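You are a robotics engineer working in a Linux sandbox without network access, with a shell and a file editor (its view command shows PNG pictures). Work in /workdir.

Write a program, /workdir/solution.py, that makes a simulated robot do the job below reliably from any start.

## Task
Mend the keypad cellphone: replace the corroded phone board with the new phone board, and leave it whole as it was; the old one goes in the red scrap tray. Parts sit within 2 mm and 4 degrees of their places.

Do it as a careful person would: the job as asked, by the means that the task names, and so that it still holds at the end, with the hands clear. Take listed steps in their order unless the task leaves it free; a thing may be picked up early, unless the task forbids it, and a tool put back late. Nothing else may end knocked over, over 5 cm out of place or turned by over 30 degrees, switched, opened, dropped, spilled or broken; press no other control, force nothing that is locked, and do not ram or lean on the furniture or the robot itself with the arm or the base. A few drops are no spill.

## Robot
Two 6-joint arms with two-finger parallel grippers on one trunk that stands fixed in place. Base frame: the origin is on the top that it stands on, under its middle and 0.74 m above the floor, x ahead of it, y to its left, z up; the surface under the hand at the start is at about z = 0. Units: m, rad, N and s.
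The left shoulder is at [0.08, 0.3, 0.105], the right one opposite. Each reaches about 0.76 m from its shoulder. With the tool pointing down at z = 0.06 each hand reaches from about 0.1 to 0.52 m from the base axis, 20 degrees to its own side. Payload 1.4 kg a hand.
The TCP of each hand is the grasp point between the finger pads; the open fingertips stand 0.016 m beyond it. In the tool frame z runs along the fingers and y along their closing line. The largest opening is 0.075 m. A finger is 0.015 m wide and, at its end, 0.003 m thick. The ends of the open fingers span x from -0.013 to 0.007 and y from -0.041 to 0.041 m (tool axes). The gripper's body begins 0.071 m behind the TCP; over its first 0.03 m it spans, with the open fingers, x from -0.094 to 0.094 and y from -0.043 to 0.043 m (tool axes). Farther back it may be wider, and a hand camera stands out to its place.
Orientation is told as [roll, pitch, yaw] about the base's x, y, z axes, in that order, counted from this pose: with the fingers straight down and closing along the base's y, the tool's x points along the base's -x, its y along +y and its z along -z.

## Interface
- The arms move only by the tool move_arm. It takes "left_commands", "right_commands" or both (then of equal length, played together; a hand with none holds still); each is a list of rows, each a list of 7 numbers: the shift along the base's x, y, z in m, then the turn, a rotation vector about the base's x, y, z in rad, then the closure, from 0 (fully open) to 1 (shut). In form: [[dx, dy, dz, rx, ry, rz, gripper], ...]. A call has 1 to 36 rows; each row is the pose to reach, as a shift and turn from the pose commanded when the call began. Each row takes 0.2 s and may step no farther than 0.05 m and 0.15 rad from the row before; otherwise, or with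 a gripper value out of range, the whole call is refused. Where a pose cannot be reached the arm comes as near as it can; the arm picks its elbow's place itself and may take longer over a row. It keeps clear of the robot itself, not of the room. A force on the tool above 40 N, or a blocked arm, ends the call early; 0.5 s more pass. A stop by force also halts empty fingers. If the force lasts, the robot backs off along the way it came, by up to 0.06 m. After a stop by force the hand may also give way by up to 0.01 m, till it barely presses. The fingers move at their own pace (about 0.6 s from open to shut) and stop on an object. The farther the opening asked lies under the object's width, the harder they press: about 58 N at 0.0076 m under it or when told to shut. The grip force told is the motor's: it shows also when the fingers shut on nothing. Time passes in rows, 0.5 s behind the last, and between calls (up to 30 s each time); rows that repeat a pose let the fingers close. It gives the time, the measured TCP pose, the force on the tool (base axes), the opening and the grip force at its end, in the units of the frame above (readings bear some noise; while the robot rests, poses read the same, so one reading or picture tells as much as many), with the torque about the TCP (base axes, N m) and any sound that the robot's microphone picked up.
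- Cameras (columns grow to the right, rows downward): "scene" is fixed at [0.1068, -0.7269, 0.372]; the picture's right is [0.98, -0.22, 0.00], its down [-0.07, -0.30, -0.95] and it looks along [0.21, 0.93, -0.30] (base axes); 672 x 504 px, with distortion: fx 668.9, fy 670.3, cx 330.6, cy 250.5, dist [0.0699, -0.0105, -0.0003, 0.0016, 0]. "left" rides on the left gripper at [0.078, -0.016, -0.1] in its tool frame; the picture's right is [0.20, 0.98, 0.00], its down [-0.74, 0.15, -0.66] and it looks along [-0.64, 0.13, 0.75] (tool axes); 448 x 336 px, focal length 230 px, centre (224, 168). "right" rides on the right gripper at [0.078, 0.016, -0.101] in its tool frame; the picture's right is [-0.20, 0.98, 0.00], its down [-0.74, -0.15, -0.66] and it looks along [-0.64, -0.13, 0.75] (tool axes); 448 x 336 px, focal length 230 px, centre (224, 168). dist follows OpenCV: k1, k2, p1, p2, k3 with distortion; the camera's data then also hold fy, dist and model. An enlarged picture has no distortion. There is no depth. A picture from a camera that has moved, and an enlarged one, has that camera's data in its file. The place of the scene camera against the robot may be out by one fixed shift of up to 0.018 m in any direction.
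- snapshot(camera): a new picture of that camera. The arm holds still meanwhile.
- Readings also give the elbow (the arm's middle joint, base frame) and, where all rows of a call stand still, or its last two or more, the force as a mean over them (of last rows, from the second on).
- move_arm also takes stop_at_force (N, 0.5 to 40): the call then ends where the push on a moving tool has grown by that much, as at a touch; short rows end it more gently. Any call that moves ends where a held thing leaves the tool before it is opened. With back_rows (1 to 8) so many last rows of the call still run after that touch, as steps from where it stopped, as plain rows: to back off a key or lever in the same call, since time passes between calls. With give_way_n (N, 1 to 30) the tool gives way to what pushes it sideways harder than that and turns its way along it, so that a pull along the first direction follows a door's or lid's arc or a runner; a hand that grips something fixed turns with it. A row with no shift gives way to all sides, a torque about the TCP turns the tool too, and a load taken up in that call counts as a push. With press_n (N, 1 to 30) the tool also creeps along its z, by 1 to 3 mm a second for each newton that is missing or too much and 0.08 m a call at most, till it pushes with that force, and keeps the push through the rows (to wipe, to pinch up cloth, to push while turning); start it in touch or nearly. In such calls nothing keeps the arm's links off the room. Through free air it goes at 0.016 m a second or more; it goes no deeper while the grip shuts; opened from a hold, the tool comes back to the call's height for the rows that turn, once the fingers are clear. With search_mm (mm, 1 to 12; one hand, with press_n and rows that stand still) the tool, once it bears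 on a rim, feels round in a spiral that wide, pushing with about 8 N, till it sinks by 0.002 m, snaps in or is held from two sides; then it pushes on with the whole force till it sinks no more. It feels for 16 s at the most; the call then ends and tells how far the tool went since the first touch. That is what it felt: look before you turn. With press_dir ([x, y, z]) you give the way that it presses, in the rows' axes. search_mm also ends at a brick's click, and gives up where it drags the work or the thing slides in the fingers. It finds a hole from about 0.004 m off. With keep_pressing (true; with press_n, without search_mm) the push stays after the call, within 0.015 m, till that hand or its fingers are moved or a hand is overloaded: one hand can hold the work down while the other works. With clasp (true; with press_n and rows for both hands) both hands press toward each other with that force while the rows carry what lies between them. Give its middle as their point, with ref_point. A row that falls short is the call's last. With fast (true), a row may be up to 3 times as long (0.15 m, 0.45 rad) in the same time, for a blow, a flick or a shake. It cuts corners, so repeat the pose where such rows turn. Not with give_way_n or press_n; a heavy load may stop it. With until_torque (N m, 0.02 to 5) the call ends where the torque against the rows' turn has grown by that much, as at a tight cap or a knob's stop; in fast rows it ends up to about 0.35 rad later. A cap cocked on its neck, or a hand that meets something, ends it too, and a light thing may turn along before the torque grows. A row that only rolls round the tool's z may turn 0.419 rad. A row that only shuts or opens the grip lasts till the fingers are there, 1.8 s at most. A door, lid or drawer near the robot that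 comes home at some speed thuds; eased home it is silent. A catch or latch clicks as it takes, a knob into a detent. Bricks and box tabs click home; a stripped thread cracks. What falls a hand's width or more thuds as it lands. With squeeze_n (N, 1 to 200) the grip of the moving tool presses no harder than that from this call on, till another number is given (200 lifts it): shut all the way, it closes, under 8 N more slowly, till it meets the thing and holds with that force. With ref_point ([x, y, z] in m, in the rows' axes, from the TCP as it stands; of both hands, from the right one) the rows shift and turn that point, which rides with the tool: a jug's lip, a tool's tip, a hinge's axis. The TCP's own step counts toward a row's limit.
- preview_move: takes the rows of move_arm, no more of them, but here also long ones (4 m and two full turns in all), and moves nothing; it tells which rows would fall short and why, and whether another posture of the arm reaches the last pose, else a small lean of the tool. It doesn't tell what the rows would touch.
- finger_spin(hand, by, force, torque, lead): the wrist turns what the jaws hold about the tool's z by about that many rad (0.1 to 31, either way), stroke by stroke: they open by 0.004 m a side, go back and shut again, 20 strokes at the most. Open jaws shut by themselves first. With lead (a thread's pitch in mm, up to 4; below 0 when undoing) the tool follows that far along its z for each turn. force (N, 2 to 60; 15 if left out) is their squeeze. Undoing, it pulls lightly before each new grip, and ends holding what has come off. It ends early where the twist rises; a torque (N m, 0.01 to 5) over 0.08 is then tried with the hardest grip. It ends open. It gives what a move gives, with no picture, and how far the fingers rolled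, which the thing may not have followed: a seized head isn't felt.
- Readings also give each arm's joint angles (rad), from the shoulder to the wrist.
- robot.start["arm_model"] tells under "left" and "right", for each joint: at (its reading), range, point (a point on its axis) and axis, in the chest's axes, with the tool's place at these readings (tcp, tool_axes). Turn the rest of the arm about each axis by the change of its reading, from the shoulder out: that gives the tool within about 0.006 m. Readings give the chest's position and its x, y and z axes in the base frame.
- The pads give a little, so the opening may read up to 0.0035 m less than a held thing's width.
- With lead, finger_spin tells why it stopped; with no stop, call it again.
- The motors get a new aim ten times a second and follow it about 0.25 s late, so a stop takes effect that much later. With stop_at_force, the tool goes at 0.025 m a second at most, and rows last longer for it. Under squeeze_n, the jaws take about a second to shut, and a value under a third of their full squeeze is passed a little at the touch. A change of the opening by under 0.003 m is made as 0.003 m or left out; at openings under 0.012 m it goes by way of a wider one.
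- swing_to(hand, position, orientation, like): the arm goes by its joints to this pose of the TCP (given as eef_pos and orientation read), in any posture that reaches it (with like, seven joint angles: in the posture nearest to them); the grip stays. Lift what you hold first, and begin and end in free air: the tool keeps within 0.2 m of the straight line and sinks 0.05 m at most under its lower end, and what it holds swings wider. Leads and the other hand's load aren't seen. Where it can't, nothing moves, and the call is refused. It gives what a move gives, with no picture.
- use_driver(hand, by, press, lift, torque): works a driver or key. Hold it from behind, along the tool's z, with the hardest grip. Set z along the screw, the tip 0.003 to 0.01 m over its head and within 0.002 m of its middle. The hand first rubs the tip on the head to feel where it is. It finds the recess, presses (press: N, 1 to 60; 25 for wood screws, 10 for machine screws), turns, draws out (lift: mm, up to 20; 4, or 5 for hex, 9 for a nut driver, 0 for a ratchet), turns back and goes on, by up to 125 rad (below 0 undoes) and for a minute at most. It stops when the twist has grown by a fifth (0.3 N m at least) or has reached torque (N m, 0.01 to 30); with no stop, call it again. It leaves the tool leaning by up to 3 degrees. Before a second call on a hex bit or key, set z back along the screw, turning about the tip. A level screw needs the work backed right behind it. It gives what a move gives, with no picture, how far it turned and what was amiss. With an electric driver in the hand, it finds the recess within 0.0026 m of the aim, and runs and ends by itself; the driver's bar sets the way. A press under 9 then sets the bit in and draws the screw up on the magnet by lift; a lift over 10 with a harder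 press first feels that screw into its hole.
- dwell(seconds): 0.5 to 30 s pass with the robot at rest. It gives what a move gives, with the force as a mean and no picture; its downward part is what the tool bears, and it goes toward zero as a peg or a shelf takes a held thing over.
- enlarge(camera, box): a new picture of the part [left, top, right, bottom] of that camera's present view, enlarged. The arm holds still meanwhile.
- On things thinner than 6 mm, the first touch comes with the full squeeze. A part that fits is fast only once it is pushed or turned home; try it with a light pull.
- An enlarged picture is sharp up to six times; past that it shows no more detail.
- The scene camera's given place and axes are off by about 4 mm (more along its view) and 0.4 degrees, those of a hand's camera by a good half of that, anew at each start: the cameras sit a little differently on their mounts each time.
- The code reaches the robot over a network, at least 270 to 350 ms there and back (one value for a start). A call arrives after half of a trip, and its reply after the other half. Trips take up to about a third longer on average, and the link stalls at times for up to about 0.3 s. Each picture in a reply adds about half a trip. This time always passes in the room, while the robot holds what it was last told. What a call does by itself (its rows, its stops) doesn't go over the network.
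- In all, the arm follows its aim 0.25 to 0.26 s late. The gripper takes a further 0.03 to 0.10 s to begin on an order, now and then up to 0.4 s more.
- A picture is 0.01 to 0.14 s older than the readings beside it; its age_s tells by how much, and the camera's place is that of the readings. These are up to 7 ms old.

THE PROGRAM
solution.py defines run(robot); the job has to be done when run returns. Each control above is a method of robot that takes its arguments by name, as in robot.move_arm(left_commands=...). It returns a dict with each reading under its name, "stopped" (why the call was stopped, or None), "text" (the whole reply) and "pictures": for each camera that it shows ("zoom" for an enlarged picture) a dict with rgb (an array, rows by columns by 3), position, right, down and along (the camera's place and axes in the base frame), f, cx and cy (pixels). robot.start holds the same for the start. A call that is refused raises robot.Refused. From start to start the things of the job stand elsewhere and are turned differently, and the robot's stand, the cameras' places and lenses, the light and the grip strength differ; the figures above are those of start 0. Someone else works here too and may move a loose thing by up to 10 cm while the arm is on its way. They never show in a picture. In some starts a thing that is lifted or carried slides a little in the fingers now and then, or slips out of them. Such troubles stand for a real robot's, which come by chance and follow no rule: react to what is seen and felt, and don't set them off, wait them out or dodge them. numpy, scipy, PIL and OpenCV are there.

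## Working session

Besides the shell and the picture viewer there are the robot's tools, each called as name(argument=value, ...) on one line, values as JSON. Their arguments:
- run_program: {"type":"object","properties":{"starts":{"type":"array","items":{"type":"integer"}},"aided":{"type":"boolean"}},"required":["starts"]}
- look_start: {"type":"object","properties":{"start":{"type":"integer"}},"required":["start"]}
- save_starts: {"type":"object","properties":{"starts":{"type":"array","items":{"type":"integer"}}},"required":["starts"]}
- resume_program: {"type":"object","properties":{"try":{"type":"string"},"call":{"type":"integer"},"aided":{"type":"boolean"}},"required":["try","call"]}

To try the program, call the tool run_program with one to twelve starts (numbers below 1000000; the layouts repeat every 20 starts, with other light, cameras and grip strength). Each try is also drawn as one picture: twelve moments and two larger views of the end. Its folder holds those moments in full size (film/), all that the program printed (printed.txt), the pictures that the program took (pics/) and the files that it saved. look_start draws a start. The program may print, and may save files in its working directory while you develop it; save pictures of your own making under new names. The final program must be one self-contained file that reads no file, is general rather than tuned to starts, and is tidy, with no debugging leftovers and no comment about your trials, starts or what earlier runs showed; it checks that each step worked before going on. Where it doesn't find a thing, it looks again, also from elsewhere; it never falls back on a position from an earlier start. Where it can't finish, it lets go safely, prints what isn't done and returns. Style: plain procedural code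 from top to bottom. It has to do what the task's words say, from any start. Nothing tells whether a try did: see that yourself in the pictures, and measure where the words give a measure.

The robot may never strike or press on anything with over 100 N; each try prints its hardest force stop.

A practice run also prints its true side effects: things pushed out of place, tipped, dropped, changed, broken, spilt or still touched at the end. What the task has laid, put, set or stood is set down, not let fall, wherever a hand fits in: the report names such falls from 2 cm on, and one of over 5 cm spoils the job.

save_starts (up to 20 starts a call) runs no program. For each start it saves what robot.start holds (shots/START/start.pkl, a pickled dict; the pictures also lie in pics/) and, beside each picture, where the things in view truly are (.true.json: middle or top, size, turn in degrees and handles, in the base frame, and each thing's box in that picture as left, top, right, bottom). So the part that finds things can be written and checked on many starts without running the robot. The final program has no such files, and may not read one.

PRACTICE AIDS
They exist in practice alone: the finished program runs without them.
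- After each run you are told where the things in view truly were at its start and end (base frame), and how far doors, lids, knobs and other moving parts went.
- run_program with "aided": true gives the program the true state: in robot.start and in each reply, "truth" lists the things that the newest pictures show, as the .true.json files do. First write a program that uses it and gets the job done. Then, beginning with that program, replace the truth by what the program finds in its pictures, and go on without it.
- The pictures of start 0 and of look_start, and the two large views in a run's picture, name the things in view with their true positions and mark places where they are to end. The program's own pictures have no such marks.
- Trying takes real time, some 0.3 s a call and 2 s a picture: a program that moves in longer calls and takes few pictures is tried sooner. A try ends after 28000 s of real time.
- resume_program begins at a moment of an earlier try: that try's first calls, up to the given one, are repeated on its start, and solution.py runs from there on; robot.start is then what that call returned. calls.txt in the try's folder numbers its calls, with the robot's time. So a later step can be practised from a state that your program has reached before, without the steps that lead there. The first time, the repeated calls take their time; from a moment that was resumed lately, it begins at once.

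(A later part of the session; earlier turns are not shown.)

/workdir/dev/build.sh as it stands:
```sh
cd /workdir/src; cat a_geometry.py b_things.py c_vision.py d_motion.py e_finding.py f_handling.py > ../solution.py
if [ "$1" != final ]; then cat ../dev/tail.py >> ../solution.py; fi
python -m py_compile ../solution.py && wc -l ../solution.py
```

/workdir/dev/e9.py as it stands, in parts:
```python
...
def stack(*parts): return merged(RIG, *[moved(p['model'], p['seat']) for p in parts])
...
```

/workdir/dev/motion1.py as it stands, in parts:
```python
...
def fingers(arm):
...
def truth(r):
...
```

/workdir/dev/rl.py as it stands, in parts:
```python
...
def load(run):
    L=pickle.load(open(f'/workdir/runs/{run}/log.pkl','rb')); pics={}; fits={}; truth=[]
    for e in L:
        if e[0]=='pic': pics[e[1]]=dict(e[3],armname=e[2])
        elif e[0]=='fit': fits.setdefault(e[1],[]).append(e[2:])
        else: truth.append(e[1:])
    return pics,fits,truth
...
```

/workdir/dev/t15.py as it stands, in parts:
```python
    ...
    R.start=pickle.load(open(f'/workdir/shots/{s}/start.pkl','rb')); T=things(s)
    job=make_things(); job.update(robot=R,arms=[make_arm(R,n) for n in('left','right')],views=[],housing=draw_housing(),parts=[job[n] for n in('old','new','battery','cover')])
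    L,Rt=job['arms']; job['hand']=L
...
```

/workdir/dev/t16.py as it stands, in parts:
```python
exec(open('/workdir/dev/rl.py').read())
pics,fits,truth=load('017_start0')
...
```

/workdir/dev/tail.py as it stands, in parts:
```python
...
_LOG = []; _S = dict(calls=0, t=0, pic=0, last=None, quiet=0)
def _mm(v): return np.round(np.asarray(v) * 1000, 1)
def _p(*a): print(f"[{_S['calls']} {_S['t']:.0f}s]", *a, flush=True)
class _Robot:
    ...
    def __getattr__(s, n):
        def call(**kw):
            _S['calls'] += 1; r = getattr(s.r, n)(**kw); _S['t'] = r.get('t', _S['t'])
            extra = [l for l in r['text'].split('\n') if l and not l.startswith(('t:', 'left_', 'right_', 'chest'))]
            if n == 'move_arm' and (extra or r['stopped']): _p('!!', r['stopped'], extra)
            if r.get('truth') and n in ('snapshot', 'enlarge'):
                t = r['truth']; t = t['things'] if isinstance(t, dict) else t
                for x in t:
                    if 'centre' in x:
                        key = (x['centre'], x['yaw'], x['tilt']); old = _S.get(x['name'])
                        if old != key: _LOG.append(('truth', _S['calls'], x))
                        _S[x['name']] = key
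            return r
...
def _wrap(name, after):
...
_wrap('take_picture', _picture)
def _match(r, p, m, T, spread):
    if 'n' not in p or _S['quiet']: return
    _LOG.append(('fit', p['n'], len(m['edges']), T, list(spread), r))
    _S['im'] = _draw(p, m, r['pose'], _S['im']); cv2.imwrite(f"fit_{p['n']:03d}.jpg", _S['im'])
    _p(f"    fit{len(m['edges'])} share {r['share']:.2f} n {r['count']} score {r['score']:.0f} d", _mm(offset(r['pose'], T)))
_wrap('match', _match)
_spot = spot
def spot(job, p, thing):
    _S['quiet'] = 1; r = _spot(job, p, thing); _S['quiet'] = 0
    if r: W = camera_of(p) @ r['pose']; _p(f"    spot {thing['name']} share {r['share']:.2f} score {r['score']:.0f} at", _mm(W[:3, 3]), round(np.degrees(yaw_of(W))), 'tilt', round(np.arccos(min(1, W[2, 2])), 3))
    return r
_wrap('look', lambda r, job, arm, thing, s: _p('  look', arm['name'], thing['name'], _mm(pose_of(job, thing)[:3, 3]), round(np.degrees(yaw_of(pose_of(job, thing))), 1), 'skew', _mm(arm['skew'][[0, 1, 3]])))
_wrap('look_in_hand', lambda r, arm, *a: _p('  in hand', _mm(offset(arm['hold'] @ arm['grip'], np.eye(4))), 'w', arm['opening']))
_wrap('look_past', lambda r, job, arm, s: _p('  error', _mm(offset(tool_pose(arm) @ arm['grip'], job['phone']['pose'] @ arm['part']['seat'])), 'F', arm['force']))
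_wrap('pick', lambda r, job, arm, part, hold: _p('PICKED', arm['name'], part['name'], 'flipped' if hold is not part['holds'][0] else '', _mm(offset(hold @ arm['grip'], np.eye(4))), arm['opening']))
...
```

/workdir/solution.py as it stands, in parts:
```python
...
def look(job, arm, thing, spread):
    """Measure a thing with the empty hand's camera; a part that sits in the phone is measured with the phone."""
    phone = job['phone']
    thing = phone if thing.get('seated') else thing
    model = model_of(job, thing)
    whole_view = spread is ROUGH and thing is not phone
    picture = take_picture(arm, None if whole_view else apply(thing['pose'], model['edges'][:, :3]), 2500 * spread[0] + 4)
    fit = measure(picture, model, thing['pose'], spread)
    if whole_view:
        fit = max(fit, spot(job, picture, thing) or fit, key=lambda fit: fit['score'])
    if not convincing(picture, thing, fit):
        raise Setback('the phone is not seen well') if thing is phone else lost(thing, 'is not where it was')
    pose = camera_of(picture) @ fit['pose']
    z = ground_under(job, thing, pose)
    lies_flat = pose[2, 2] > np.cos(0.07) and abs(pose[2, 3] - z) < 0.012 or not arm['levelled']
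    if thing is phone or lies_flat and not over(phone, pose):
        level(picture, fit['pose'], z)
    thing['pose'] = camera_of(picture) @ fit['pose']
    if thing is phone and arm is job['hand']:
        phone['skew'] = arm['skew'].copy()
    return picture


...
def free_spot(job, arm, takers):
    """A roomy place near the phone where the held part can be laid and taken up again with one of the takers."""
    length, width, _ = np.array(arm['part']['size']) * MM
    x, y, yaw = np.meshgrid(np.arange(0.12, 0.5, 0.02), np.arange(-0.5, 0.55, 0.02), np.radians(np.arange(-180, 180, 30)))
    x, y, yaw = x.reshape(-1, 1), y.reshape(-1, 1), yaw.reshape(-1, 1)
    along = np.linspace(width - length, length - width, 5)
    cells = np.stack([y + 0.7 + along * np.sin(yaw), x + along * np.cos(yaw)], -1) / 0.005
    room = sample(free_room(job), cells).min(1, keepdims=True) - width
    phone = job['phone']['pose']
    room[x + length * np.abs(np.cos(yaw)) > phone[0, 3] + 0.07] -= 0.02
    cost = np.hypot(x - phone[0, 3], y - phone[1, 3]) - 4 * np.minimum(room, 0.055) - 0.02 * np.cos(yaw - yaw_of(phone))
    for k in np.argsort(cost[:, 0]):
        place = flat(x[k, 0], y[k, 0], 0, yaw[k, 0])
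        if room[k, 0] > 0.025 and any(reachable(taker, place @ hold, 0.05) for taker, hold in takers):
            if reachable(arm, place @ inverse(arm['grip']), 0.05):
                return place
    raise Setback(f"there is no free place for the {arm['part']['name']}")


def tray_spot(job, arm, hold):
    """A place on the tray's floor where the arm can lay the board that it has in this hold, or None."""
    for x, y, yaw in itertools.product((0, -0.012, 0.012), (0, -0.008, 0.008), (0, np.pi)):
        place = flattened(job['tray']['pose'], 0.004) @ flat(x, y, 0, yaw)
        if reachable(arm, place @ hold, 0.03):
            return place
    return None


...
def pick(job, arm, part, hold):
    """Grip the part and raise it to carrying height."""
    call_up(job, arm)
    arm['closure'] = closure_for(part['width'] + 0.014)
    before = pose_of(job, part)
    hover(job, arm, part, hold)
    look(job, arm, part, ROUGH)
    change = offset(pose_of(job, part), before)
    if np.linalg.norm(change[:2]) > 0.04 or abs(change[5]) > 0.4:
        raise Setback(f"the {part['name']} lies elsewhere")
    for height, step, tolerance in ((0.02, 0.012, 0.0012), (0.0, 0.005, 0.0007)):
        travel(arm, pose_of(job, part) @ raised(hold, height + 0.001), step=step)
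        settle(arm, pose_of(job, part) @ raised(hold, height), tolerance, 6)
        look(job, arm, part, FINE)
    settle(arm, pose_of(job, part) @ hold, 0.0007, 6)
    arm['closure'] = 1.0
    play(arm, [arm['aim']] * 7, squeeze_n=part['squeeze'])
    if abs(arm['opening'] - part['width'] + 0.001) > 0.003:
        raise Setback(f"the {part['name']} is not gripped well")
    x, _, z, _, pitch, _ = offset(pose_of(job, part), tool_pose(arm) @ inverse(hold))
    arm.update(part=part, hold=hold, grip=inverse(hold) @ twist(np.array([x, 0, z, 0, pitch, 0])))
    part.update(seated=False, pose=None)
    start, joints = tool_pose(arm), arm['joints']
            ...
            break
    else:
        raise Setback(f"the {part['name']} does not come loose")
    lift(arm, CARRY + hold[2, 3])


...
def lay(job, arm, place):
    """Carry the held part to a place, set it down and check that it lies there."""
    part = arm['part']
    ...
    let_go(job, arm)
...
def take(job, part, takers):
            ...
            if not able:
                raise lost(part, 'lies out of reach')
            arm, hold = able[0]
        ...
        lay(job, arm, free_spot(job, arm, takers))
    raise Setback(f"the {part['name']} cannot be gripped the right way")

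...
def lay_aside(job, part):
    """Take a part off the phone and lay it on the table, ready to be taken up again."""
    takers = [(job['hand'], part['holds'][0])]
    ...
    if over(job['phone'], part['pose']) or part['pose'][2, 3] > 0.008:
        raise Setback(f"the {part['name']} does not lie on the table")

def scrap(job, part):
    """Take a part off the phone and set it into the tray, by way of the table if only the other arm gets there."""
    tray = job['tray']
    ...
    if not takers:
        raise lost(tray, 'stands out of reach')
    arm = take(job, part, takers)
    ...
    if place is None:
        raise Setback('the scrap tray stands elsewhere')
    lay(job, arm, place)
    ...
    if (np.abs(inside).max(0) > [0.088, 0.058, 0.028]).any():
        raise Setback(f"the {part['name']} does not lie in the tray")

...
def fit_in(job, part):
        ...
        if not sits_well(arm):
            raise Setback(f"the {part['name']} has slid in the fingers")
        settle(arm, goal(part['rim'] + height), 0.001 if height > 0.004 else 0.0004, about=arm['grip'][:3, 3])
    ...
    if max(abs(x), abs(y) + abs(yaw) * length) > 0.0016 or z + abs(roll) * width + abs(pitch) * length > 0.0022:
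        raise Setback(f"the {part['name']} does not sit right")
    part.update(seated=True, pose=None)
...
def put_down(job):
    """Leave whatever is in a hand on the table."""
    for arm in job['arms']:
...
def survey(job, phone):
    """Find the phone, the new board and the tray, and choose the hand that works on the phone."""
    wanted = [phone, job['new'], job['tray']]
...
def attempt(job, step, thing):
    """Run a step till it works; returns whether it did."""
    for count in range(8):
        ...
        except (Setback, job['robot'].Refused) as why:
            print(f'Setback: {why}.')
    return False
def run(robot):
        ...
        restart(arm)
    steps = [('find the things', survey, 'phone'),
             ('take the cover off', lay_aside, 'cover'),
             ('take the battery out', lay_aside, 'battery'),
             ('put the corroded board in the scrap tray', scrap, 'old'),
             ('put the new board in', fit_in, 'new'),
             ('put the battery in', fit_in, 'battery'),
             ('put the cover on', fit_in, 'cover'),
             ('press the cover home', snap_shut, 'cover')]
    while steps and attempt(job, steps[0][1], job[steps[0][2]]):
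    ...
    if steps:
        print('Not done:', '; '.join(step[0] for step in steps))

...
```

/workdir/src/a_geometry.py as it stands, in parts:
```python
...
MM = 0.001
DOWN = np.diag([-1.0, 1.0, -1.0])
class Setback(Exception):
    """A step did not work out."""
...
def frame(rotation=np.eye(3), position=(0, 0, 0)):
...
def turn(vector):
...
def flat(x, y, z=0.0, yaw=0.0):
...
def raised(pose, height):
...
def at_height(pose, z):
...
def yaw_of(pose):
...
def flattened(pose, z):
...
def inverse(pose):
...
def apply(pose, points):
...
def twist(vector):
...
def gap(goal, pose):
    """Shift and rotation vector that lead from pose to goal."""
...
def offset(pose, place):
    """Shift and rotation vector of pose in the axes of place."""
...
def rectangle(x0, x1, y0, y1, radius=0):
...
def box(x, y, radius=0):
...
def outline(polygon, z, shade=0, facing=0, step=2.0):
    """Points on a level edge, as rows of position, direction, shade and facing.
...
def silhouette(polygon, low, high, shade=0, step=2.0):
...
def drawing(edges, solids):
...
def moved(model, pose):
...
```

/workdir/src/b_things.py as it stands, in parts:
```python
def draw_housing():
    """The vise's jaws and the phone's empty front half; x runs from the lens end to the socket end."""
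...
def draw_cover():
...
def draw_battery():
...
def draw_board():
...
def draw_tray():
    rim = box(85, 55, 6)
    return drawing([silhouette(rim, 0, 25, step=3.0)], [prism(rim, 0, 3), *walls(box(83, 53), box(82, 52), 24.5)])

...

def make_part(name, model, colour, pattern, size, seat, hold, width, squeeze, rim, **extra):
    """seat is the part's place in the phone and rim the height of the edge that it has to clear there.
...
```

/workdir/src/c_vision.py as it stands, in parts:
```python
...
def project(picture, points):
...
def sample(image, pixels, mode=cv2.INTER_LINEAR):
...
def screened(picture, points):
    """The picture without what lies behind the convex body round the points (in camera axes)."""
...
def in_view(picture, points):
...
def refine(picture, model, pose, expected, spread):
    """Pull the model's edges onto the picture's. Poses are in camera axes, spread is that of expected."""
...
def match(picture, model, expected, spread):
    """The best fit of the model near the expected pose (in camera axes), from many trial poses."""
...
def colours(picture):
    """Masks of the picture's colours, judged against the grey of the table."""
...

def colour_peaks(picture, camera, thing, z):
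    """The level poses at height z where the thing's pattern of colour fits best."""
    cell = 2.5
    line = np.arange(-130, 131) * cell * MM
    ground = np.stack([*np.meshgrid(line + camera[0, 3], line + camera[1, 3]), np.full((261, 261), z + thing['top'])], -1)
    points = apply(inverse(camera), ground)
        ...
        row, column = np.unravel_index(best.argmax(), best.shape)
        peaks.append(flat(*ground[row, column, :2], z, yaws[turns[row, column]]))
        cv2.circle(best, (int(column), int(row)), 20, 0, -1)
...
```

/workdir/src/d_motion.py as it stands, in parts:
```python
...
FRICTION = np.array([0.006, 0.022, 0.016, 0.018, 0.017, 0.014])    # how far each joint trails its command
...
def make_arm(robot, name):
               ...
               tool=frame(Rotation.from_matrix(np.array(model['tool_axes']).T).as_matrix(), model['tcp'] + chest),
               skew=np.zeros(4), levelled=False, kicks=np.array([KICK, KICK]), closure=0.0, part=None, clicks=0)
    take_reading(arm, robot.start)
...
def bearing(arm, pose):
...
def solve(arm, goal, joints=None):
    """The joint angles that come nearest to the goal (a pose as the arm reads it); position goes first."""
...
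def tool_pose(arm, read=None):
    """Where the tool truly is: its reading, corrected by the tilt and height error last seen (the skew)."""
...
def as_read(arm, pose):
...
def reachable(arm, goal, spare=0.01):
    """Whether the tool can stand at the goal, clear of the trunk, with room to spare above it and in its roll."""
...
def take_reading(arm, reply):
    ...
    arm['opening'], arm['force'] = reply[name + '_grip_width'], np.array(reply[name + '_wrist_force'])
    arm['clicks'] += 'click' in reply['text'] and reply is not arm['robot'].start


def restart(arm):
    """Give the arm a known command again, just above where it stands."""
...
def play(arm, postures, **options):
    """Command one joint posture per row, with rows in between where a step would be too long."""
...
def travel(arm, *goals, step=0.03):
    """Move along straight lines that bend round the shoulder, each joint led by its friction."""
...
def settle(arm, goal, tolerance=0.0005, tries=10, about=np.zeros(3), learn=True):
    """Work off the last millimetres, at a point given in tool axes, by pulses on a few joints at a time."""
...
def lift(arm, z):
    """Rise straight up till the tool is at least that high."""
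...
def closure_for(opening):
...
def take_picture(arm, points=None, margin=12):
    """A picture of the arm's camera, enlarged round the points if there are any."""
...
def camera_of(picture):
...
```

```bash
cd /workdir && cp -r src /workdir/dev/src_017 && python - <<'E'
def sub(p, pairs):
    s=open(p).read()
    for a,b in pairs:
        assert s.count(a)==1,(p,a,s.count(a))
        s=s.replace(a,b)
    open(p,'w').write(s)
s=open('src/b_things.py').read()
i=s.index('def make_part(')
s=s[:i]+'''def make_thing(name, model, size, top, colour, pattern, pivot=0):
    """size is half the length, half the width and the height.

    The pattern paints, at the height top, where the thing shows its colour (1) and where it does not (-1).
    It looks the same when it is turned half round about the pivot.
    """
    return dict(name=name, model=model, size=np.array(size) * MM, top=top * MM, colour=colour, pattern=pattern,
                turned=flat(2 * pivot * MM, 0, 0, np.pi), pose=None, last=None, seated=False)


def make_part(thing, seat, rim, proud, hold, width, squeeze, **extra):
    """seat is the part's place in the phone (x, z), rim the height of the edge that it has to clear there and
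    proud how much too high it may seem when it sits. hold is where the tool grips it, either way round.
    """
    holds = [flat(hold[0] * MM, 0, hold[1] * MM, yaw) @ frame(DOWN) for yaw in (0, np.pi)]
    return dict(thing, seat=flat(seat[0] * MM, 0, seat[1] * MM), rim=rim * MM, proud=proud * MM, holds=holds,
                width=width * MM, squeeze=squeeze, **extra)


def make_things():
    phone = make_thing('phone', draw_housing(), (112, 33, 35), 25, 'blue',
                       [(box(84, 35), -1), (box(76, 15), 1), (box(62, 27), 1)])
    tray = make_thing('scrap tray', draw_tray(), (85, 55, 25), 15, 'red', [(box(97, 67), -1), (box(85, 55), 1)])
    board = make_thing('board', draw_board(), (57, 22, 13), 6.5, 'dark',
                       [(box(65, 30), -1), (box(57, 22), 1), (rectangle(-11, 39, -15, 15), -1)])
    battery = make_thing('battery', draw_battery(), (26, 17, 8), 4, 'red',
                         [(box(34, 25), -1), (rectangle(-26, -19, -17, 17), 1)], pivot=-22.5)
    cover = make_thing('cover', draw_cover(), (62, 27, 14), 7, 'blue', [(box(70, 35), -1), (box(62, 27), 1)])
    board = make_part(board, seat=(0, 18), rim=4.5, proud=2.5, hold=(-34, 23), width=38, squeeze=30)
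    battery = make_part(battery, seat=(14, 24.1), rim=2.4, proud=1.3, hold=(-4, 19.5), width=34, squeeze=20)
    cover = make_part(cover, seat=(0, 21), rim=2.0, proud=3.0, hold=(-15, 19.5), width=54, squeeze=60)
    return dict(phone=phone, tray=tray, battery=dict(battery, seated=True), cover=dict(cover, seated=True),
                old=dict(board, name='corroded board', corroded=True, seated=True),
                new=dict(board, name='new board', corroded=False))
'''
s=s.replace("silhouette(rim, 0, 25, step=3.0)","silhouette(rim, 0, 25)")
open('src/b_things.py','w').write(s)
sub('src/d_motion.py',[("closure=0.0, part=None, clicks=0)","closure=0.0, part=None)"),
("""    arm['clicks'] += 'click' in reply['text'] and reply is not arm['robot'].start
""","""    arm['snapped'] = any(sound in reply['text'].partition('heard:')[2] for sound in ('snap', 'click'))
""")])
E
cat > src/e_finding.py <<'E'
# ---------------------------------------------------------------- finding things

CLEAR = 0.09                                              # height of the empty tool between places
ROUGH = [0.008, 0.008, 0.012, 0.06, 0.06, 0.08]           # spreads of shift and turn round an expected pose
FINE = [0.003, 0.003, 0.003, 0.02, 0.02, 0.02]
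LEVEL = [0.002, 0.002, 0.0015, 0.006, 0.006, 0.006]


def side_pose(arm, angle, roll, radius=0.28, z=0.145):
    """A high pose on a circle round the shoulder; the angles (degrees) count outwards on the arm's own side."""
    side = np.sign(arm['points'][0, 1])
    angle, roll = side * np.radians([angle, roll])
    x, y, _ = arm['points'][0] + radius * turn([0, 0, angle])[:, 0]
    return flat(x, y, z, angle + roll) @ frame(DOWN)


def call_up(job, arm):
    """Make the arm ready to move off, with the other one out of its way."""
    for other in job['arms']:
        rest = side_pose(other, 65, -30, 0.25, 0.13)
        if other is not arm and np.linalg.norm(gap(rest, tool_pose(other))[:3]) > 0.03:
            lift(other, CLEAR)
            travel(other, rest, step=0.04)
    if arm and not arm['part']:
        lift(arm, CLEAR)


def model_of(job, thing):
    """The thing's drawing. Parts that lie loose in the phone only hide edges of it; its cover belongs to it."""
    if thing is not job['phone']:
        return thing['model']
    inside = [part for part in job['parts'] if part['seated']]
    edges = [moved(part['model'], part['seat'])['edges'] for part in inside if part is job['cover']]
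    solids = [solid for part in inside for solid in moved(part['model'], part['seat'])['solids']]
    return drawing([thing['model']['edges'], *edges], thing['model']['solids'] + solids)


def pose_of(job, thing):
    return job['phone']['pose'] @ thing['seat'] if thing['seated'] else thing['pose']


def corners(thing, pose):
    x, y, z = thing['size']
    return apply(pose, list(itertools.product((-x, x), (-y, y), (0, z))))


def over(thing, pose):
    """Whether the pose lies within the thing's outline."""
    return thing['pose'] is not None and (np.abs(offset(pose, thing['pose'])[:2]) < thing['size'][:2]).all()


def ground_under(job, thing, pose):
    """The height at which a thing would rest at this place."""
    if 'seat' not in thing:
        return 0.0
    return thing['seat'][2, 3] if over(job['phone'], pose) else 0.004 if over(job['tray'], pose) else 0.0


def measure(picture, model, pose, spread):
    return match(picture, model, inverse(camera_of(picture)) @ pose, spread)


def is_corroded(picture, seen):
    """Whether the battery bay of the board at this pose (in camera axes) is stained."""
    points = apply(seen, np.array(list(itertools.product(range(-4, 34, 2), range(-11, 12, 2), [6.2]))) * MM)
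    stained = sample(colours(picture)['tinted'].astype(np.float32), project(picture, points)[None])[0]
    return stained[in_view(picture, points)].sum() > 0.15 * in_view(picture, points).sum()


def convincing(picture, thing, fit):
    pose = camera_of(picture) @ fit['pose']
    return (fit['share'] > 0.68 and fit['score'] > 40 and pose[2, 2] > 0.85 and -0.03 < pose[2, 3] < 0.05
            and ('corroded' not in thing or thing['corroded'] == is_corroded(picture, fit['pose'])))


def spot(job, picture, thing, expected=None):
    """The best fit of the thing near the expected pose or anywhere else in the picture, or None."""
    camera, guesses = camera_of(picture), [] if expected is None else [expected]
    for peak in colour_peaks(picture, camera, thing):
        peak[:3, 3] += (camera[:3, 3] - peak[:3, 3]) * ground_under(job, thing, peak) / camera[2, 3]
        guesses += [peak, peak @ thing['turned']]
    fits = [measure(picture, model_of(job, thing), guess, ROUGH) for guess in guesses]
    return max((fit for fit in fits if convincing(picture, thing, fit)), key=lambda fit: fit['score'], default=None)


def scan(job, arm, view, things):
    """Take a picture from the view and note for each thing the best sight of it so far."""
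    call_up(job, arm)
    arm['closure'] = 0.0
    travel(arm, view, step=0.04)
    picture = take_picture(arm)
    job['views'].append(picture)
    for thing in things:
        fit = spot(job, picture, thing, thing['last'])
        if fit and (thing['pose'] is None or fit['score'] > thing['score']):
            thing.update(pose=camera_of(picture) @ fit['pose'], score=fit['score'])


def find(job, thing):
    """Look for a thing whose place is not known, first round where it was last."""
    views = [(arm, side_pose(arm, angle, roll, radius)) for arm in job['arms'] for angle in range(-60, 76, 22)
             for roll, radius in ((-90, 0.28), (90, 0.28), (0, 0.3))]
    near = (0.3, 0) if thing['last'] is None else thing['last'][:2, 3]
    for arm, view in sorted(views, key=lambda view: np.linalg.norm(apply(view[1], [-0.01, 0, 0])[:2] - near)):
        if thing['pose'] is None:
            scan(job, arm, view, [thing])
    if thing['pose'] is None:
        raise Setback(f"the {thing['name']} is nowhere to be seen")


def lost(thing, why):
    thing['last'], thing['pose'] = thing['pose'], None
    return Setback(f"the {thing['name']} {why}")


def level(picture, seen, z):
    """Learn the arm's skew from a thing that lies flat at height z."""
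    arm, read = picture['arm'], picture['read']
    axis = np.cross((read @ arm['mount'] @ seen)[:3, 2], [0, 0, 1])
    arm['skew'] = np.r_[turn([0, 0, -bearing(arm, read)]) @ axis, 0]
    arm['skew'][3] = z - (camera_of(picture) @ seen)[2, 3]
    arm['levelled'] = True


def look(job, arm, thing, closely):
    """Measure a thing with the empty hand's camera; a part that sits in the phone is measured with the phone."""
    phone = job['phone']
    thing = phone if thing['seated'] else thing
    model = model_of(job, thing)
    picture = take_picture(arm, apply(thing['pose'], model['edges'][:, :3]) if closely else None)
    fit = measure(picture, model, thing['pose'], FINE) if closely else spot(job, picture, thing, thing['pose'])
    if not fit or not convincing(picture, thing, fit):
        raise lost(thing, 'is not where it was')
    pose = camera_of(picture) @ fit['pose']
    z = ground_under(job, thing, pose)
    lies_flat = pose[2, 2] > np.cos(0.07) and abs(pose[2, 3] - z) < 0.012 or not arm['levelled']
    if thing is phone or lies_flat and not over(phone, pose):
        level(picture, fit['pose'], z)
    thing['pose'] = camera_of(picture) @ fit['pose']
    if thing is phone:
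        arm['phone_skew'] = arm['skew'].copy()


def look_in_hand(arm, points=np.zeros((0, 3))):
    """Measure how the held part sits in the fingers. Returns the picture, with the part masked out."""
    part = arm['part']
    picture = take_picture(arm, np.vstack([corners(part, tool_pose(arm) @ arm['grip']), points]))
    expected = inverse(arm['mount']) @ arm['first_grip']
    fit = refine(picture, part['model'], expected, expected, [0.002, 0.0002, 0.0004, 0.004, 0.006, 0.004])
    slid = match(picture, part['model'], expected, [0.008, 0.0004, 0.005, 0.008, 0.12, 0.008])
    if slid['score'] > fit['score'] + 0.15 * slid['count'] and slid['share'] > 0.55:
        fit, arm['first_grip'] = slid, arm['mount'] @ slid['pose']
    if fit['share'] > 0.55:
        arm['grip'] = arm['mount'] @ fit['pose']
    return screened(picture, corners(part, fit['pose']))


def locate_seat(job, picture, part, spread):
    """The part's seat, measured on what it rests in: the board for the battery, else the phone."""
    phone, board = job['phone'], job['new']
    model = moved(board['model'], board['seat']) if part is job['battery'] else model_of(job, phone)
    fit = measure(picture, model, flattened(phone['pose'], phone['pose'][2, 3]), spread)
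    if fit['share'] < 0.55:
        raise Setback(f"the seat of the {part['name']} is not seen well")
    phone['pose'] = camera_of(picture) @ fit['pose']
    return phone['pose'] @ part['seat']


def phone_outline(job):
    return apply(job['phone']['pose'], job['phone']['model']['edges'][:, :3])


def seating_error(job, arm, part):
    """The offset from its seat of a part that was let go there."""
    picture = take_picture(arm, phone_outline(job))
    fit = measure(picture, part['model'], part['pose'], [0.003, 0.003, 0.002, 0.04, 0.04, 0.04])
    if not convincing(picture, part, fit):
        raise Setback(f"the {part['name']} is not seen in the phone")
    part['pose'] = camera_of(picture) @ fit['pose']
    return offset(part['pose'], locate_seat(job, screened(picture, corners(part, fit['pose'])), part, LEVEL))


E
cat > src/f_handling.py <<'E'
# ---------------------------------------------------------------- handling the parts

CARRY = 0.047                                             # height of a carried part's underside
CELL, WEST = 0.005, 0.7                                   # the map of the table: cell size and how far it runs in y


def free_room(job):
    """For each cell of the table ahead, by x and y, the distance to whatever is not bare table."""
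    x, y = np.meshgrid(np.arange(0, 0.65, CELL), np.arange(-WEST, WEST, CELL), indexing='ij')
    ground, free, seen = np.stack([x, y, 0 * x], -1), np.zeros(x.shape, bool), np.zeros(x.shape, bool)
    for picture in job['views']:
        camera = camera_of(picture)
        points = apply(inverse(camera), ground)
        shown = in_view(picture, points) & (np.linalg.norm(points, axis=2) < 1.7 * camera[2, 3])
        free |= shown & (sample(colours(picture)['bare'].astype(np.float32), project(picture, points)) > 0.5)
        seen |= shown
    unseen = cv2.morphologyEx((~seen).astype(np.uint8), cv2.MORPH_OPEN, np.ones((7, 7)))
    free = cv2.morphologyEx((free | ~seen & (unseen == 0)).astype(np.uint8), cv2.MORPH_CLOSE, np.ones((2, 2)))
    for thing in [job['phone'], job['tray'], *job['parts']]:
        if thing['pose'] is not None:
            cells = (corners(thing, thing['pose'])[:, 1::-1] + [WEST, 0]) / CELL
            cv2.fillConvexPoly(free, cv2.convexHull(cells.round().astype(np.int32)), 0)
    return cv2.distanceTransform(np.pad(free, 1), cv2.DIST_L2, 5)[1:-1, 1:-1] * CELL


def free_spot(job, arm, takers):
    """A roomy place where the held part can be laid and taken up again by one of the takers (arm and hold).

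    Places near the phone are liked best, on the taker's side and not behind the phone.
    """
    length, width, _ = arm['part']['size']
    grid = np.meshgrid(np.arange(0.12, 0.5, 0.02), np.arange(-0.5, 0.55, 0.02), np.radians(np.arange(-180, 180, 30)))
    x, y, yaw = (values.reshape(-1, 1) for values in grid)
    along = np.linspace(width - length, length - width, 5)
    cells = np.stack([y + WEST + along * np.sin(yaw), x + along * np.cos(yaw)], -1) / CELL
    room = sample(free_room(job), cells).min(1, keepdims=True) - width
    phone, side = job['phone']['pose'], np.sign(takers[0][0]['points'][0, 1])
    cost = np.hypot(x - phone[0, 3], y - phone[1, 3]) - 0.7 * side * y + 10 * np.maximum(x - phone[0, 3], 0)
    cost -= 8 * np.minimum(room, 0.055) + 0.02 * np.cos(yaw - yaw_of(phone))
    for k in np.argsort(cost[:, 0]):
        place = flat(x[k, 0], y[k, 0], 0, yaw[k, 0])
        if room[k, 0] > 0.025 and any(reachable(taker, place @ hold, 0.05) for taker, hold in takers):
            if reachable(arm, place @ inverse(arm['grip']), 0.05):
                return place
    raise Setback(f"there is no free place for the {arm['part']['name']}")


def tray_spot(job, arm, hold):
    """A place on the tray's floor where the arm can lay the board that it has in this hold, or None."""
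    for x, y, yaw in itertools.product((0, -0.012, 0.012), (0, -0.008, 0.008), (0, np.pi)):
        place = flattened(job['tray']['pose'], 0.004) @ flat(x, y, 0, yaw)
        if reachable(arm, place @ hold, 0.03):
            return place
    return None


def hover(job, arm, part, hold):
    """Bring the empty hand to where its camera has the whole part in view, and look at it."""
    call_up(job, arm)
    arm['closure'] = closure_for(part['width'] + 0.014)
    pose = pose_of(job, part)
    if over(job['phone'], pose):
        arm['skew'] = arm.get('phone_skew', arm['skew']).copy()
    travel(arm, flattened(pose, 0) @ at_height(hold, CLEAR) @ flat(0.02, 0))
    look(job, arm, part, closely=False)


def close_on(job, arm, part, hold):
    """Shut the fingers on the part that lies between them."""
    arm['closure'] = 1.0
    play(arm, [arm['aim']] * 7, squeeze_n=part['squeeze'])
    if abs(arm['opening'] - part['width'] + 0.001) > 0.003:
        raise Setback(f"the {part['name']} is not gripped well")
    x, _, z, _, pitch, _ = offset(pose_of(job, part), tool_pose(arm) @ inverse(hold))
    grip = inverse(hold) @ twist([x, 0, z, 0, pitch, 0])
    arm.update(part=part, hold=hold, grip=grip, first_grip=grip)
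    part.update(seated=False, pose=None)


def let_go(job, arm):
    """Open the fingers and note where the part should now lie."""
    part, arm['part'] = arm['part'], None
    pose = tool_pose(arm) @ arm['grip']
    part['pose'] = flattened(pose, ground_under(job, part, pose))
    arm['closure'] = closure_for(part['width'] + 0.014)
    play(arm, [arm['joints']] * 5)


def pick(job, arm, part, hold):
    """Grip the part, pull it loose and raise it to carrying height."""
    before = pose_of(job, part)
    hover(job, arm, part, hold)
    change = offset(pose_of(job, part), before)
    if np.linalg.norm(change[:2]) > 0.04 or abs(change[5]) > 0.4:
        raise Setback(f"the {part['name']} lies elsewhere")
    for height, step, tolerance in ((0.02, 0.012, 0.0012), (0.0, 0.005, 0.0007)):
        travel(arm, pose_of(job, part) @ raised(hold, height + 0.001), step=step)
        settle(arm, pose_of(job, part) @ raised(hold, height), tolerance, 6)
        look(job, arm, part, closely=True)
    settle(arm, pose_of(job, part) @ hold, 0.0007, 6)
    close_on(job, arm, part, hold)
    start, joints = tool_pose(arm), arm['joints']
    for height in np.arange(0.006, 0.11, 0.007):
        posture = solve(arm, as_read(arm, raised(start, height)))
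        play(arm, [posture + FRICTION * np.clip((posture - joints) / 0.003, -1, 1)])
        if tool_pose(arm)[2, 3] > start[2, 3] + 0.016:
            break
    else:
        raise Setback(f"the {part['name']} does not come loose")
    lift(arm, CARRY + hold[2, 3])


def lay(job, arm, place):
    """Carry the held part to a place, set it down and check that it lies there."""
    part = arm['part']
    lift(arm, CARRY + arm['hold'][2, 3])
    travel(arm, at_height(place, CARRY) @ inverse(arm['grip']))
    look_in_hand(arm)
    travel(arm, raised(place, 0.012) @ inverse(arm['grip']), step=0.008)
    settle(arm, raised(place, 0.012) @ inverse(arm['grip']), 0.0015, 3)
    travel(arm, raised(place, -0.007) @ inverse(arm['grip']), step=0.004)
    let_go(job, arm)
    hover(job, arm, part, arm['hold'])


def sits_well(arm):
    x, _, z, _, pitch, _ = offset(arm['hold'] @ arm['grip'], np.eye(4))
    return abs(x) < 0.012 and -0.005 < z < 0.0025 and abs(pitch) < 0.09


def take(job, part, takers):
    """Get the part into one of the takers, laying it down and gripping it anew where need be."""
    for _ in range(3):
        arm = next((arm for arm in job['arms'] if arm['part'] is part), None)
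        if arm is None:
            if not part['seated']:
                find(job, part)
            others = [(arm, hold) for arm in job['arms'] for hold in part['holds']]
            able = [(arm, hold) for arm, hold in takers + others if reachable(arm, pose_of(job, part) @ hold)]
            if not able:
                raise lost(part, 'lies out of reach')
            arm, hold = able[0]
            pick(job, arm, part, hold)
        if sits_well(arm) and any(arm is taker and arm['hold'] is hold for taker, hold in takers):
            return arm
        lay(job, arm, free_spot(job, arm, takers))
    raise Setback(f"the {part['name']} cannot be gripped the right way")


def put_down(job):
    """Leave whatever is in a hand on the table."""
    for arm in job['arms']:
        if arm['part']:
            lay(job, arm, free_spot(job, arm, [(arm, arm['hold'])]))


def lies_aside(job, part):
    return part['pose'] is not None and not over(job['phone'], part['pose']) and part['pose'][2, 3] < 0.008


def lay_aside(job, part):
    """Take a part off the phone and lay it on the table, ready to be taken up again."""
    takers = [(job['hand'], part['holds'][0])]
    arm = take(job, part, takers)
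    lay(job, arm, free_spot(job, arm, takers))
    if not lies_aside(job, part):
        raise Setback(f"the {part['name']} does not lie on the table")


def scrap(job, part):
    """Take a part off the phone and set it into the tray, by way of the table if only the other arm gets there."""
    tray = job['tray']
    if tray['pose'] is None:
        put_down(job)
        find(job, tray)
    arms = sorted(job['arms'], key=lambda arm: arm is not job['hand'])
    takers = [(arm, hold) for arm in arms for hold in part['holds'] if tray_spot(job, arm, hold) is not None]
    if not takers:
        raise lost(tray, 'stands out of reach')
    arm = take(job, part, takers)
    place = tray_spot(job, arm, arm['hold'])
    if place is not None:
        travel(arm, at_height(place, CARRY) @ inverse(arm['grip']))
        picture = look_in_hand(arm, apply(tray['pose'], np.c_[box(0.15, 0.12), np.zeros(4)]))
        fit = spot(job, picture, tray, flattened(tray['pose'], 0))
        if not fit:
            raise lost(tray, 'is not where it was')
        tray['pose'] = camera_of(picture) @ fit['pose']
        place = tray_spot(job, arm, arm['hold'])
    if place is None:
        raise Setback('the scrap tray stands elsewhere')
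    lay(job, arm, place)
    inside = apply(inverse(flattened(tray['pose'], 0)), corners(part, part['pose']))
    if (np.abs(inside).max(0) > tray['size'] + 0.003).any():
        raise Setback(f"the {part['name']} does not lie in the tray")


def lower_in(job, arm, part):
    """Line the held part up over its seat by sight, and lower it."""
    seat = job['phone']['pose'] @ part['seat']
    lift(arm, CARRY + arm['hold'][2, 3])
    travel(arm, at_height(seat, CARRY) @ inverse(arm['grip']))
    seat = locate_seat(job, look_in_hand(arm, phone_outline(job)), part, [0.005, 0.005, 0.003, 0.008, 0.008, 0.02])
    travel(arm, raised(seat, part['rim'] + 0.008) @ inverse(arm['grip']), step=0.008)
    for height in (0.008, 0.003, 0.0015, 0.0015, 0.0015, 0.0015):
        goal = raised(seat, part['rim'] + height) @ inverse(arm['grip'])
        settle(arm, goal, 0.001 if height > 0.004 else 0.0004, about=arm['grip'][:3, 3])
        seat = locate_seat(job, look_in_hand(arm, phone_outline(job)), part, LEVEL)
        if not sits_well(arm):
            raise Setback(f"the {part['name']} has slid in the fingers")
        x, y, _, _, _, yaw = offset(tool_pose(arm) @ arm['grip'], seat)
        if height < 0.002 and max(abs(x), abs(y) + abs(yaw) * part['size'][0]) < 0.0007:
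            break
    held = frame((tool_pose(arm) @ arm['grip'])[:3, :3], seat[:3, 3])
    for share in (0.6, 0.0):
        goal = raised(held, share * part['rim']) @ inverse(arm['grip'])
        settle(arm, goal, 0.0005, 4, arm['grip'][:3, 3], learn=False)


def nudge(job, arm, part, error):
    """Grip a part that is caught on the rim of its seat and shift it to where it drops in."""
    x, _, z, _, pitch, _ = error
    length, hold = part['size'][0], part['holds'][0]
    caught = abs(pitch) * 2 * length > 0.5 * part['rim']
    beyond = np.sign(pitch) * max(0.0004, 0.002 + x * np.sign(pitch)) * caught
    settle(arm, flattened(part['pose'], part['pose'][2, 3]) @ hold, 0.0007, 5)
    close_on(job, arm, part, hold)
    goal = job['phone']['pose'] @ part['seat'] @ twist([beyond, 0, z, 0, pitch, 0]) @ inverse(arm['grip'])
    settle(arm, goal, 0.0004, 6, arm['grip'][:3, 3], learn=False)


def fit_in(job, part):
    """Put a part into the phone and check that it sits there."""
    arm = take(job, part, [(job['hand'], part['holds'][0])])
    arm['skew'] = arm['phone_skew'].copy()
    lower_in(job, arm, part)
    length, width, _ = part['size']
    for nudges in range(4):
        let_go(job, arm)
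        error = x, y, z, roll, pitch, yaw = seating_error(job, arm, part)
        aside = max(abs(x), abs(y) + abs(yaw) * length)
        if aside < 0.002 and z + abs(roll) * width + abs(pitch) * length < part['proud']:
            part.update(seated=True, pose=None)
            return
        if nudges == 3 or aside > 0.006:
            raise Setback(f"the {part['name']} does not sit right")
        nudge(job, arm, part, error)


def snap_shut(job, cover):
    """Press on the cover with the shut fingertips till it snaps home."""
    arm = job['hand']
    hover(job, arm, cover, cover['holds'][0])
    for x in (0.005, -0.03, 0.04):
        touch = pose_of(job, cover) @ flat(x, 0, 0.03) @ frame(DOWN)
        arm['closure'] = 1.0
        travel(arm, raised(touch, 0.012), step=0.012)
        settle(arm, raised(touch, 0.008), 0.001, 4)
        for depth in np.arange(0.004, 0.1, 0.007):
            play(arm, [solve(arm, as_read(arm, raised(touch, -depth)))] * 2)
            snapped = arm['snapped']
            if snapped or arm['force'][2] > 33:
                break
        travel(arm, raised(touch, 0.015), step=0.012)
        if snapped:
            return
    raise Setback('the cover does not snap home')


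def recover(job):
    """After a setback: note a dropped part, open empty fingers, get both hands up and find the phone again."""
    for arm in job['arms']:
        if arm['part'] and arm['opening'] < arm['part']['width'] - 0.01:
            let_go(job, arm)
        elif not arm['part'] and arm['closure'] == 1.0 and arm['opening'] > 0.01:
            arm['closure'] = closure_for(arm['opening'] + 0.012)
            play(arm, [arm['joints']] * 5)
        lift(arm, CARRY + arm['hold'][2, 3] if arm['part'] else CLEAR)
    if job['hand']:
        find(job, job['phone'])


# ---------------------------------------------------------------- the job

def survey(job, phone):
    """Find the phone, the new board and the tray, and choose the hand that works on the phone."""
    board = job['new']
    wanted = [phone, board, job['tray']]
    for arm in job['arms']:
        for angle in (-58, -37, -16, 5, 26, 47):
            if angle < 10 or board['pose'] is None or arm['points'][0, 1] * board['pose'][1, 3] > 0:
                scan(job, arm, side_pose(arm, angle, -90), wanted)
    for thing in wanted:
        find(job, thing)
    grip = flattened(phone['pose'], 0) @ board['seat'] @ board['holds'][0]
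    able = [arm for arm in job['arms'] if reachable(arm, grip)]
    if not able:
        raise lost(phone, 'lies out of reach')
    job['hand'] = min(able, key=lambda arm: np.linalg.norm(grip[:3, 3] - arm['points'][0]))


def withdraw(job, _):
    recover(job)
    put_down(job)
    call_up(job, None)


def attempt(job, step, thing):
    """Run a step till it works; returns whether it did."""
    for count in range(8):
        try:
            if count:
                recover(job)
            step(job, thing)
            return True
        except (Setback, job['robot'].Refused) as why:
            print(f'Setback: {why}.')
    return False


def run(robot):
    job = make_things()
    job.update(robot=robot, arms=[make_arm(robot, name) for name in ('left', 'right')], views=[], hand=None,
               parts=[job[name] for name in ('old', 'new', 'battery', 'cover')])
    for arm in job['arms']:
        restart(arm)
    steps = [('find the things', survey, 'phone'),
             ('take the cover off', lay_aside, 'cover'),
             ('take the battery out', lay_aside, 'battery'),
             ('put the corroded board in the scrap tray', scrap, 'old'),
             ('put the new board in', fit_in, 'new'),
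             ('put the battery in', fit_in, 'battery'),
             ('put the cover on', fit_in, 'cover'),
             ('press the cover home', snap_shut, 'cover')]
    while steps and attempt(job, steps[0][1], job[steps[0][2]]):
        print('Done:', steps.pop(0)[0])
    attempt(job, withdraw, None)
    if steps:
        print('Not done:', '; '.join(step[0] for step in steps))
E
python - <<'E'
def sub(p, pairs):
    s=open(p).read()
    for a,b in pairs:
        assert s.count(a)==1,(p,a,s.count(a))
        s=s.replace(a,b)
    open(p,'w').write(s)
sub('/workdir/src/c_vision.py',[("def colour_peaks(picture, camera, thing, z):\n    \"\"\"The level poses at height z where","def colour_peaks(picture, camera, thing):\n    \"\"\"The poses on the table where"),
("np.full((261, 261), z + thing['top'])","np.full((261, 261), thing['top'])"),("column, :2], z, yaws","column, :2], 0, yaws")])
sub('/workdir/dev/tail.py',[("if l and not l.startswith(('t:', 'left_', 'right_', 'chest'))]","if l and not l.startswith(('t:', 'left_', 'right_', 'chest', 'left joints', 'right joints', 'stops so far', 'stopped'))]"),
("def spot(job, p, thing):\n    _S['quiet'] = 1; r = _spot(job, p, thing); _S['quiet'] = 0","def spot(job, p, thing, e=None):\n    _S['quiet'] = 1; r = _spot(job, p, thing, e); _S['quiet'] = 0\n    if r: _match(r, p, model_of(job, thing), r['pose'], ROUGH, False)\n    elif e is not None: _p('    no spot', thing['name']); cv2.imwrite(f\"fit_{p['n']:03d}.jpg\", p['rgb'][:, :, ::-1])"),
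("def _match(r, p, m, T, spread):","def _match(r, p, m, T, spread, say=True):"),("    _p(f\"    fit{len","    if say: _p(f\"    fit{len"),
("lambda r, job, arm, thing, s: _p('  look'","lambda r, job, arm, thing, closely: _p('  look'"),
("_wrap('look_past', lambda r, job, arm, s: _p('  error', _mm(offset(tool_pose(arm) @ arm['grip'], job['phone']['pose'] @ arm['part']['seat'])), 'F', arm['force']))",
 "_wrap('locate_seat', lambda r, job, p, part, s: p['arm']['part'] and _p('  error', _mm(offset(tool_pose(p['arm']) @ p['arm']['grip'], r)), 'F', p['arm']['force']))\n_wrap('nudge', lambda r, job, arm, part, e: _p('NUDGED'))\n_cor = is_corroded\ndef is_corroded(picture, seen):\n    points = apply(seen, np.array(list(itertools.product(range(-4, 34, 2), range(-11, 12, 2), [6.2]))) * MM); v = in_view(picture, points)\n    _LOG.append(('stain', picture.get('n'), sample(colours(picture)['tinted'].astype(np.float32), project(picture, points)[None])[0][v].sum() / max(1, v.sum()), v.sum())); return _cor(picture, seen)")])
sub('/workdir/dev/rl.py',[("else: truth.append","elif e[0]=='truth': truth.append")])
sub('/workdir/dev/t15.py',[("housing=draw_housing(),","")])
E
sh dev/build.sh; cd dev; python t15.py
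```

```text
1211 ../solution.py
0  [1, 1, 1] 0.3 | 1  [1, 1, 1] 0.2 | 2  handover2 [1, 1, 1] 0.4 | 3  [1, 1, 1] 0.3 | 4  handover2 [1, 1, 1] 0.5 | 5  handover2 [1, 1, 1] 0.5 | 6  handover2 [1, 1, 1] 0.5 | 7  [1, 1, 1] 0.4 | 8  handover2 [1, 1, 1] 0.5 | 9  [1, 1, 1] 0.3 | 10  handover2 regrip1 [1, 1, 1] 0.5 | 11  handover2 [1, 1, 1] 0.4 | 12  regrip1 [1, 1, 1] 0.6 | 13  [1, 1, 1] 0.3 | 14  handover3 [1, 1, 1] 0.4 | 15  handover2 [1, 1, 1] 0.4 | 16  [1, 1, 1] 0.2 | 17  handover2 [1, 1, 1] 0.5 | 18  handover2 [1, 1, 1] 0.5 | 19  regrip1 [1, 1, 1] 0.5 | 
```

View /workdir/pics/a.png

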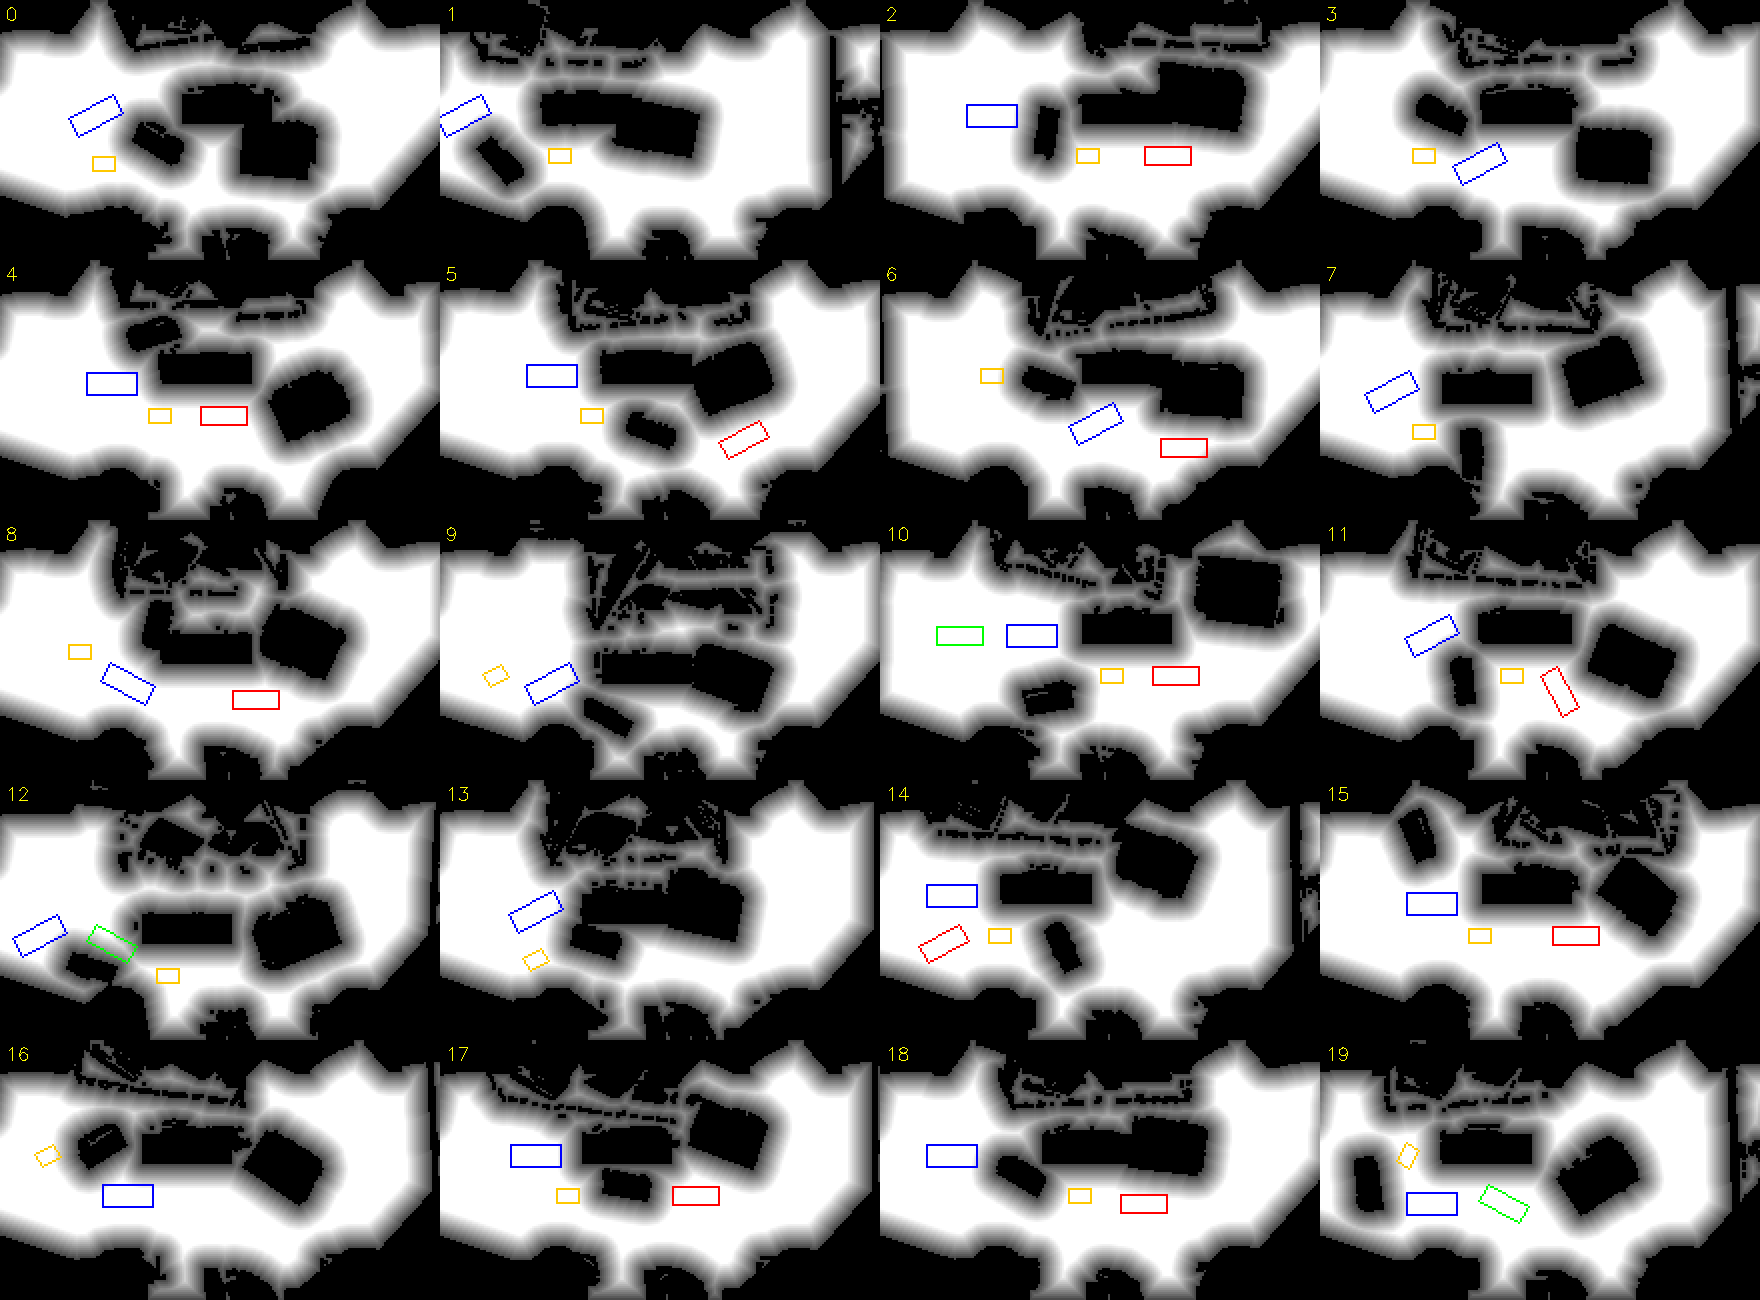

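```bash
cd /workdir && python - <<'E'
p='dev/tail.py'; s=open(p).read()
s=s.replace("""def _p(*a): print(f"[{_S['calls']} {_S['t']:.0f}s]", *a, flush=True)""","""_print = print
def _p(*a):
    with open('dev.txt', 'a') as f: _print(f"[{_S['calls']} {_S['t']:.0f}s]", *a, file=f)
def print(*a):
    _p('>>>', *a)
    if not a[0].startswith('Done'): _print(_S['calls'], *[str(x)[:110] for x in a])""")
open(p,'w').write(s)
E
sh dev/build.sh
```

```text
1216 ../solution.py
```

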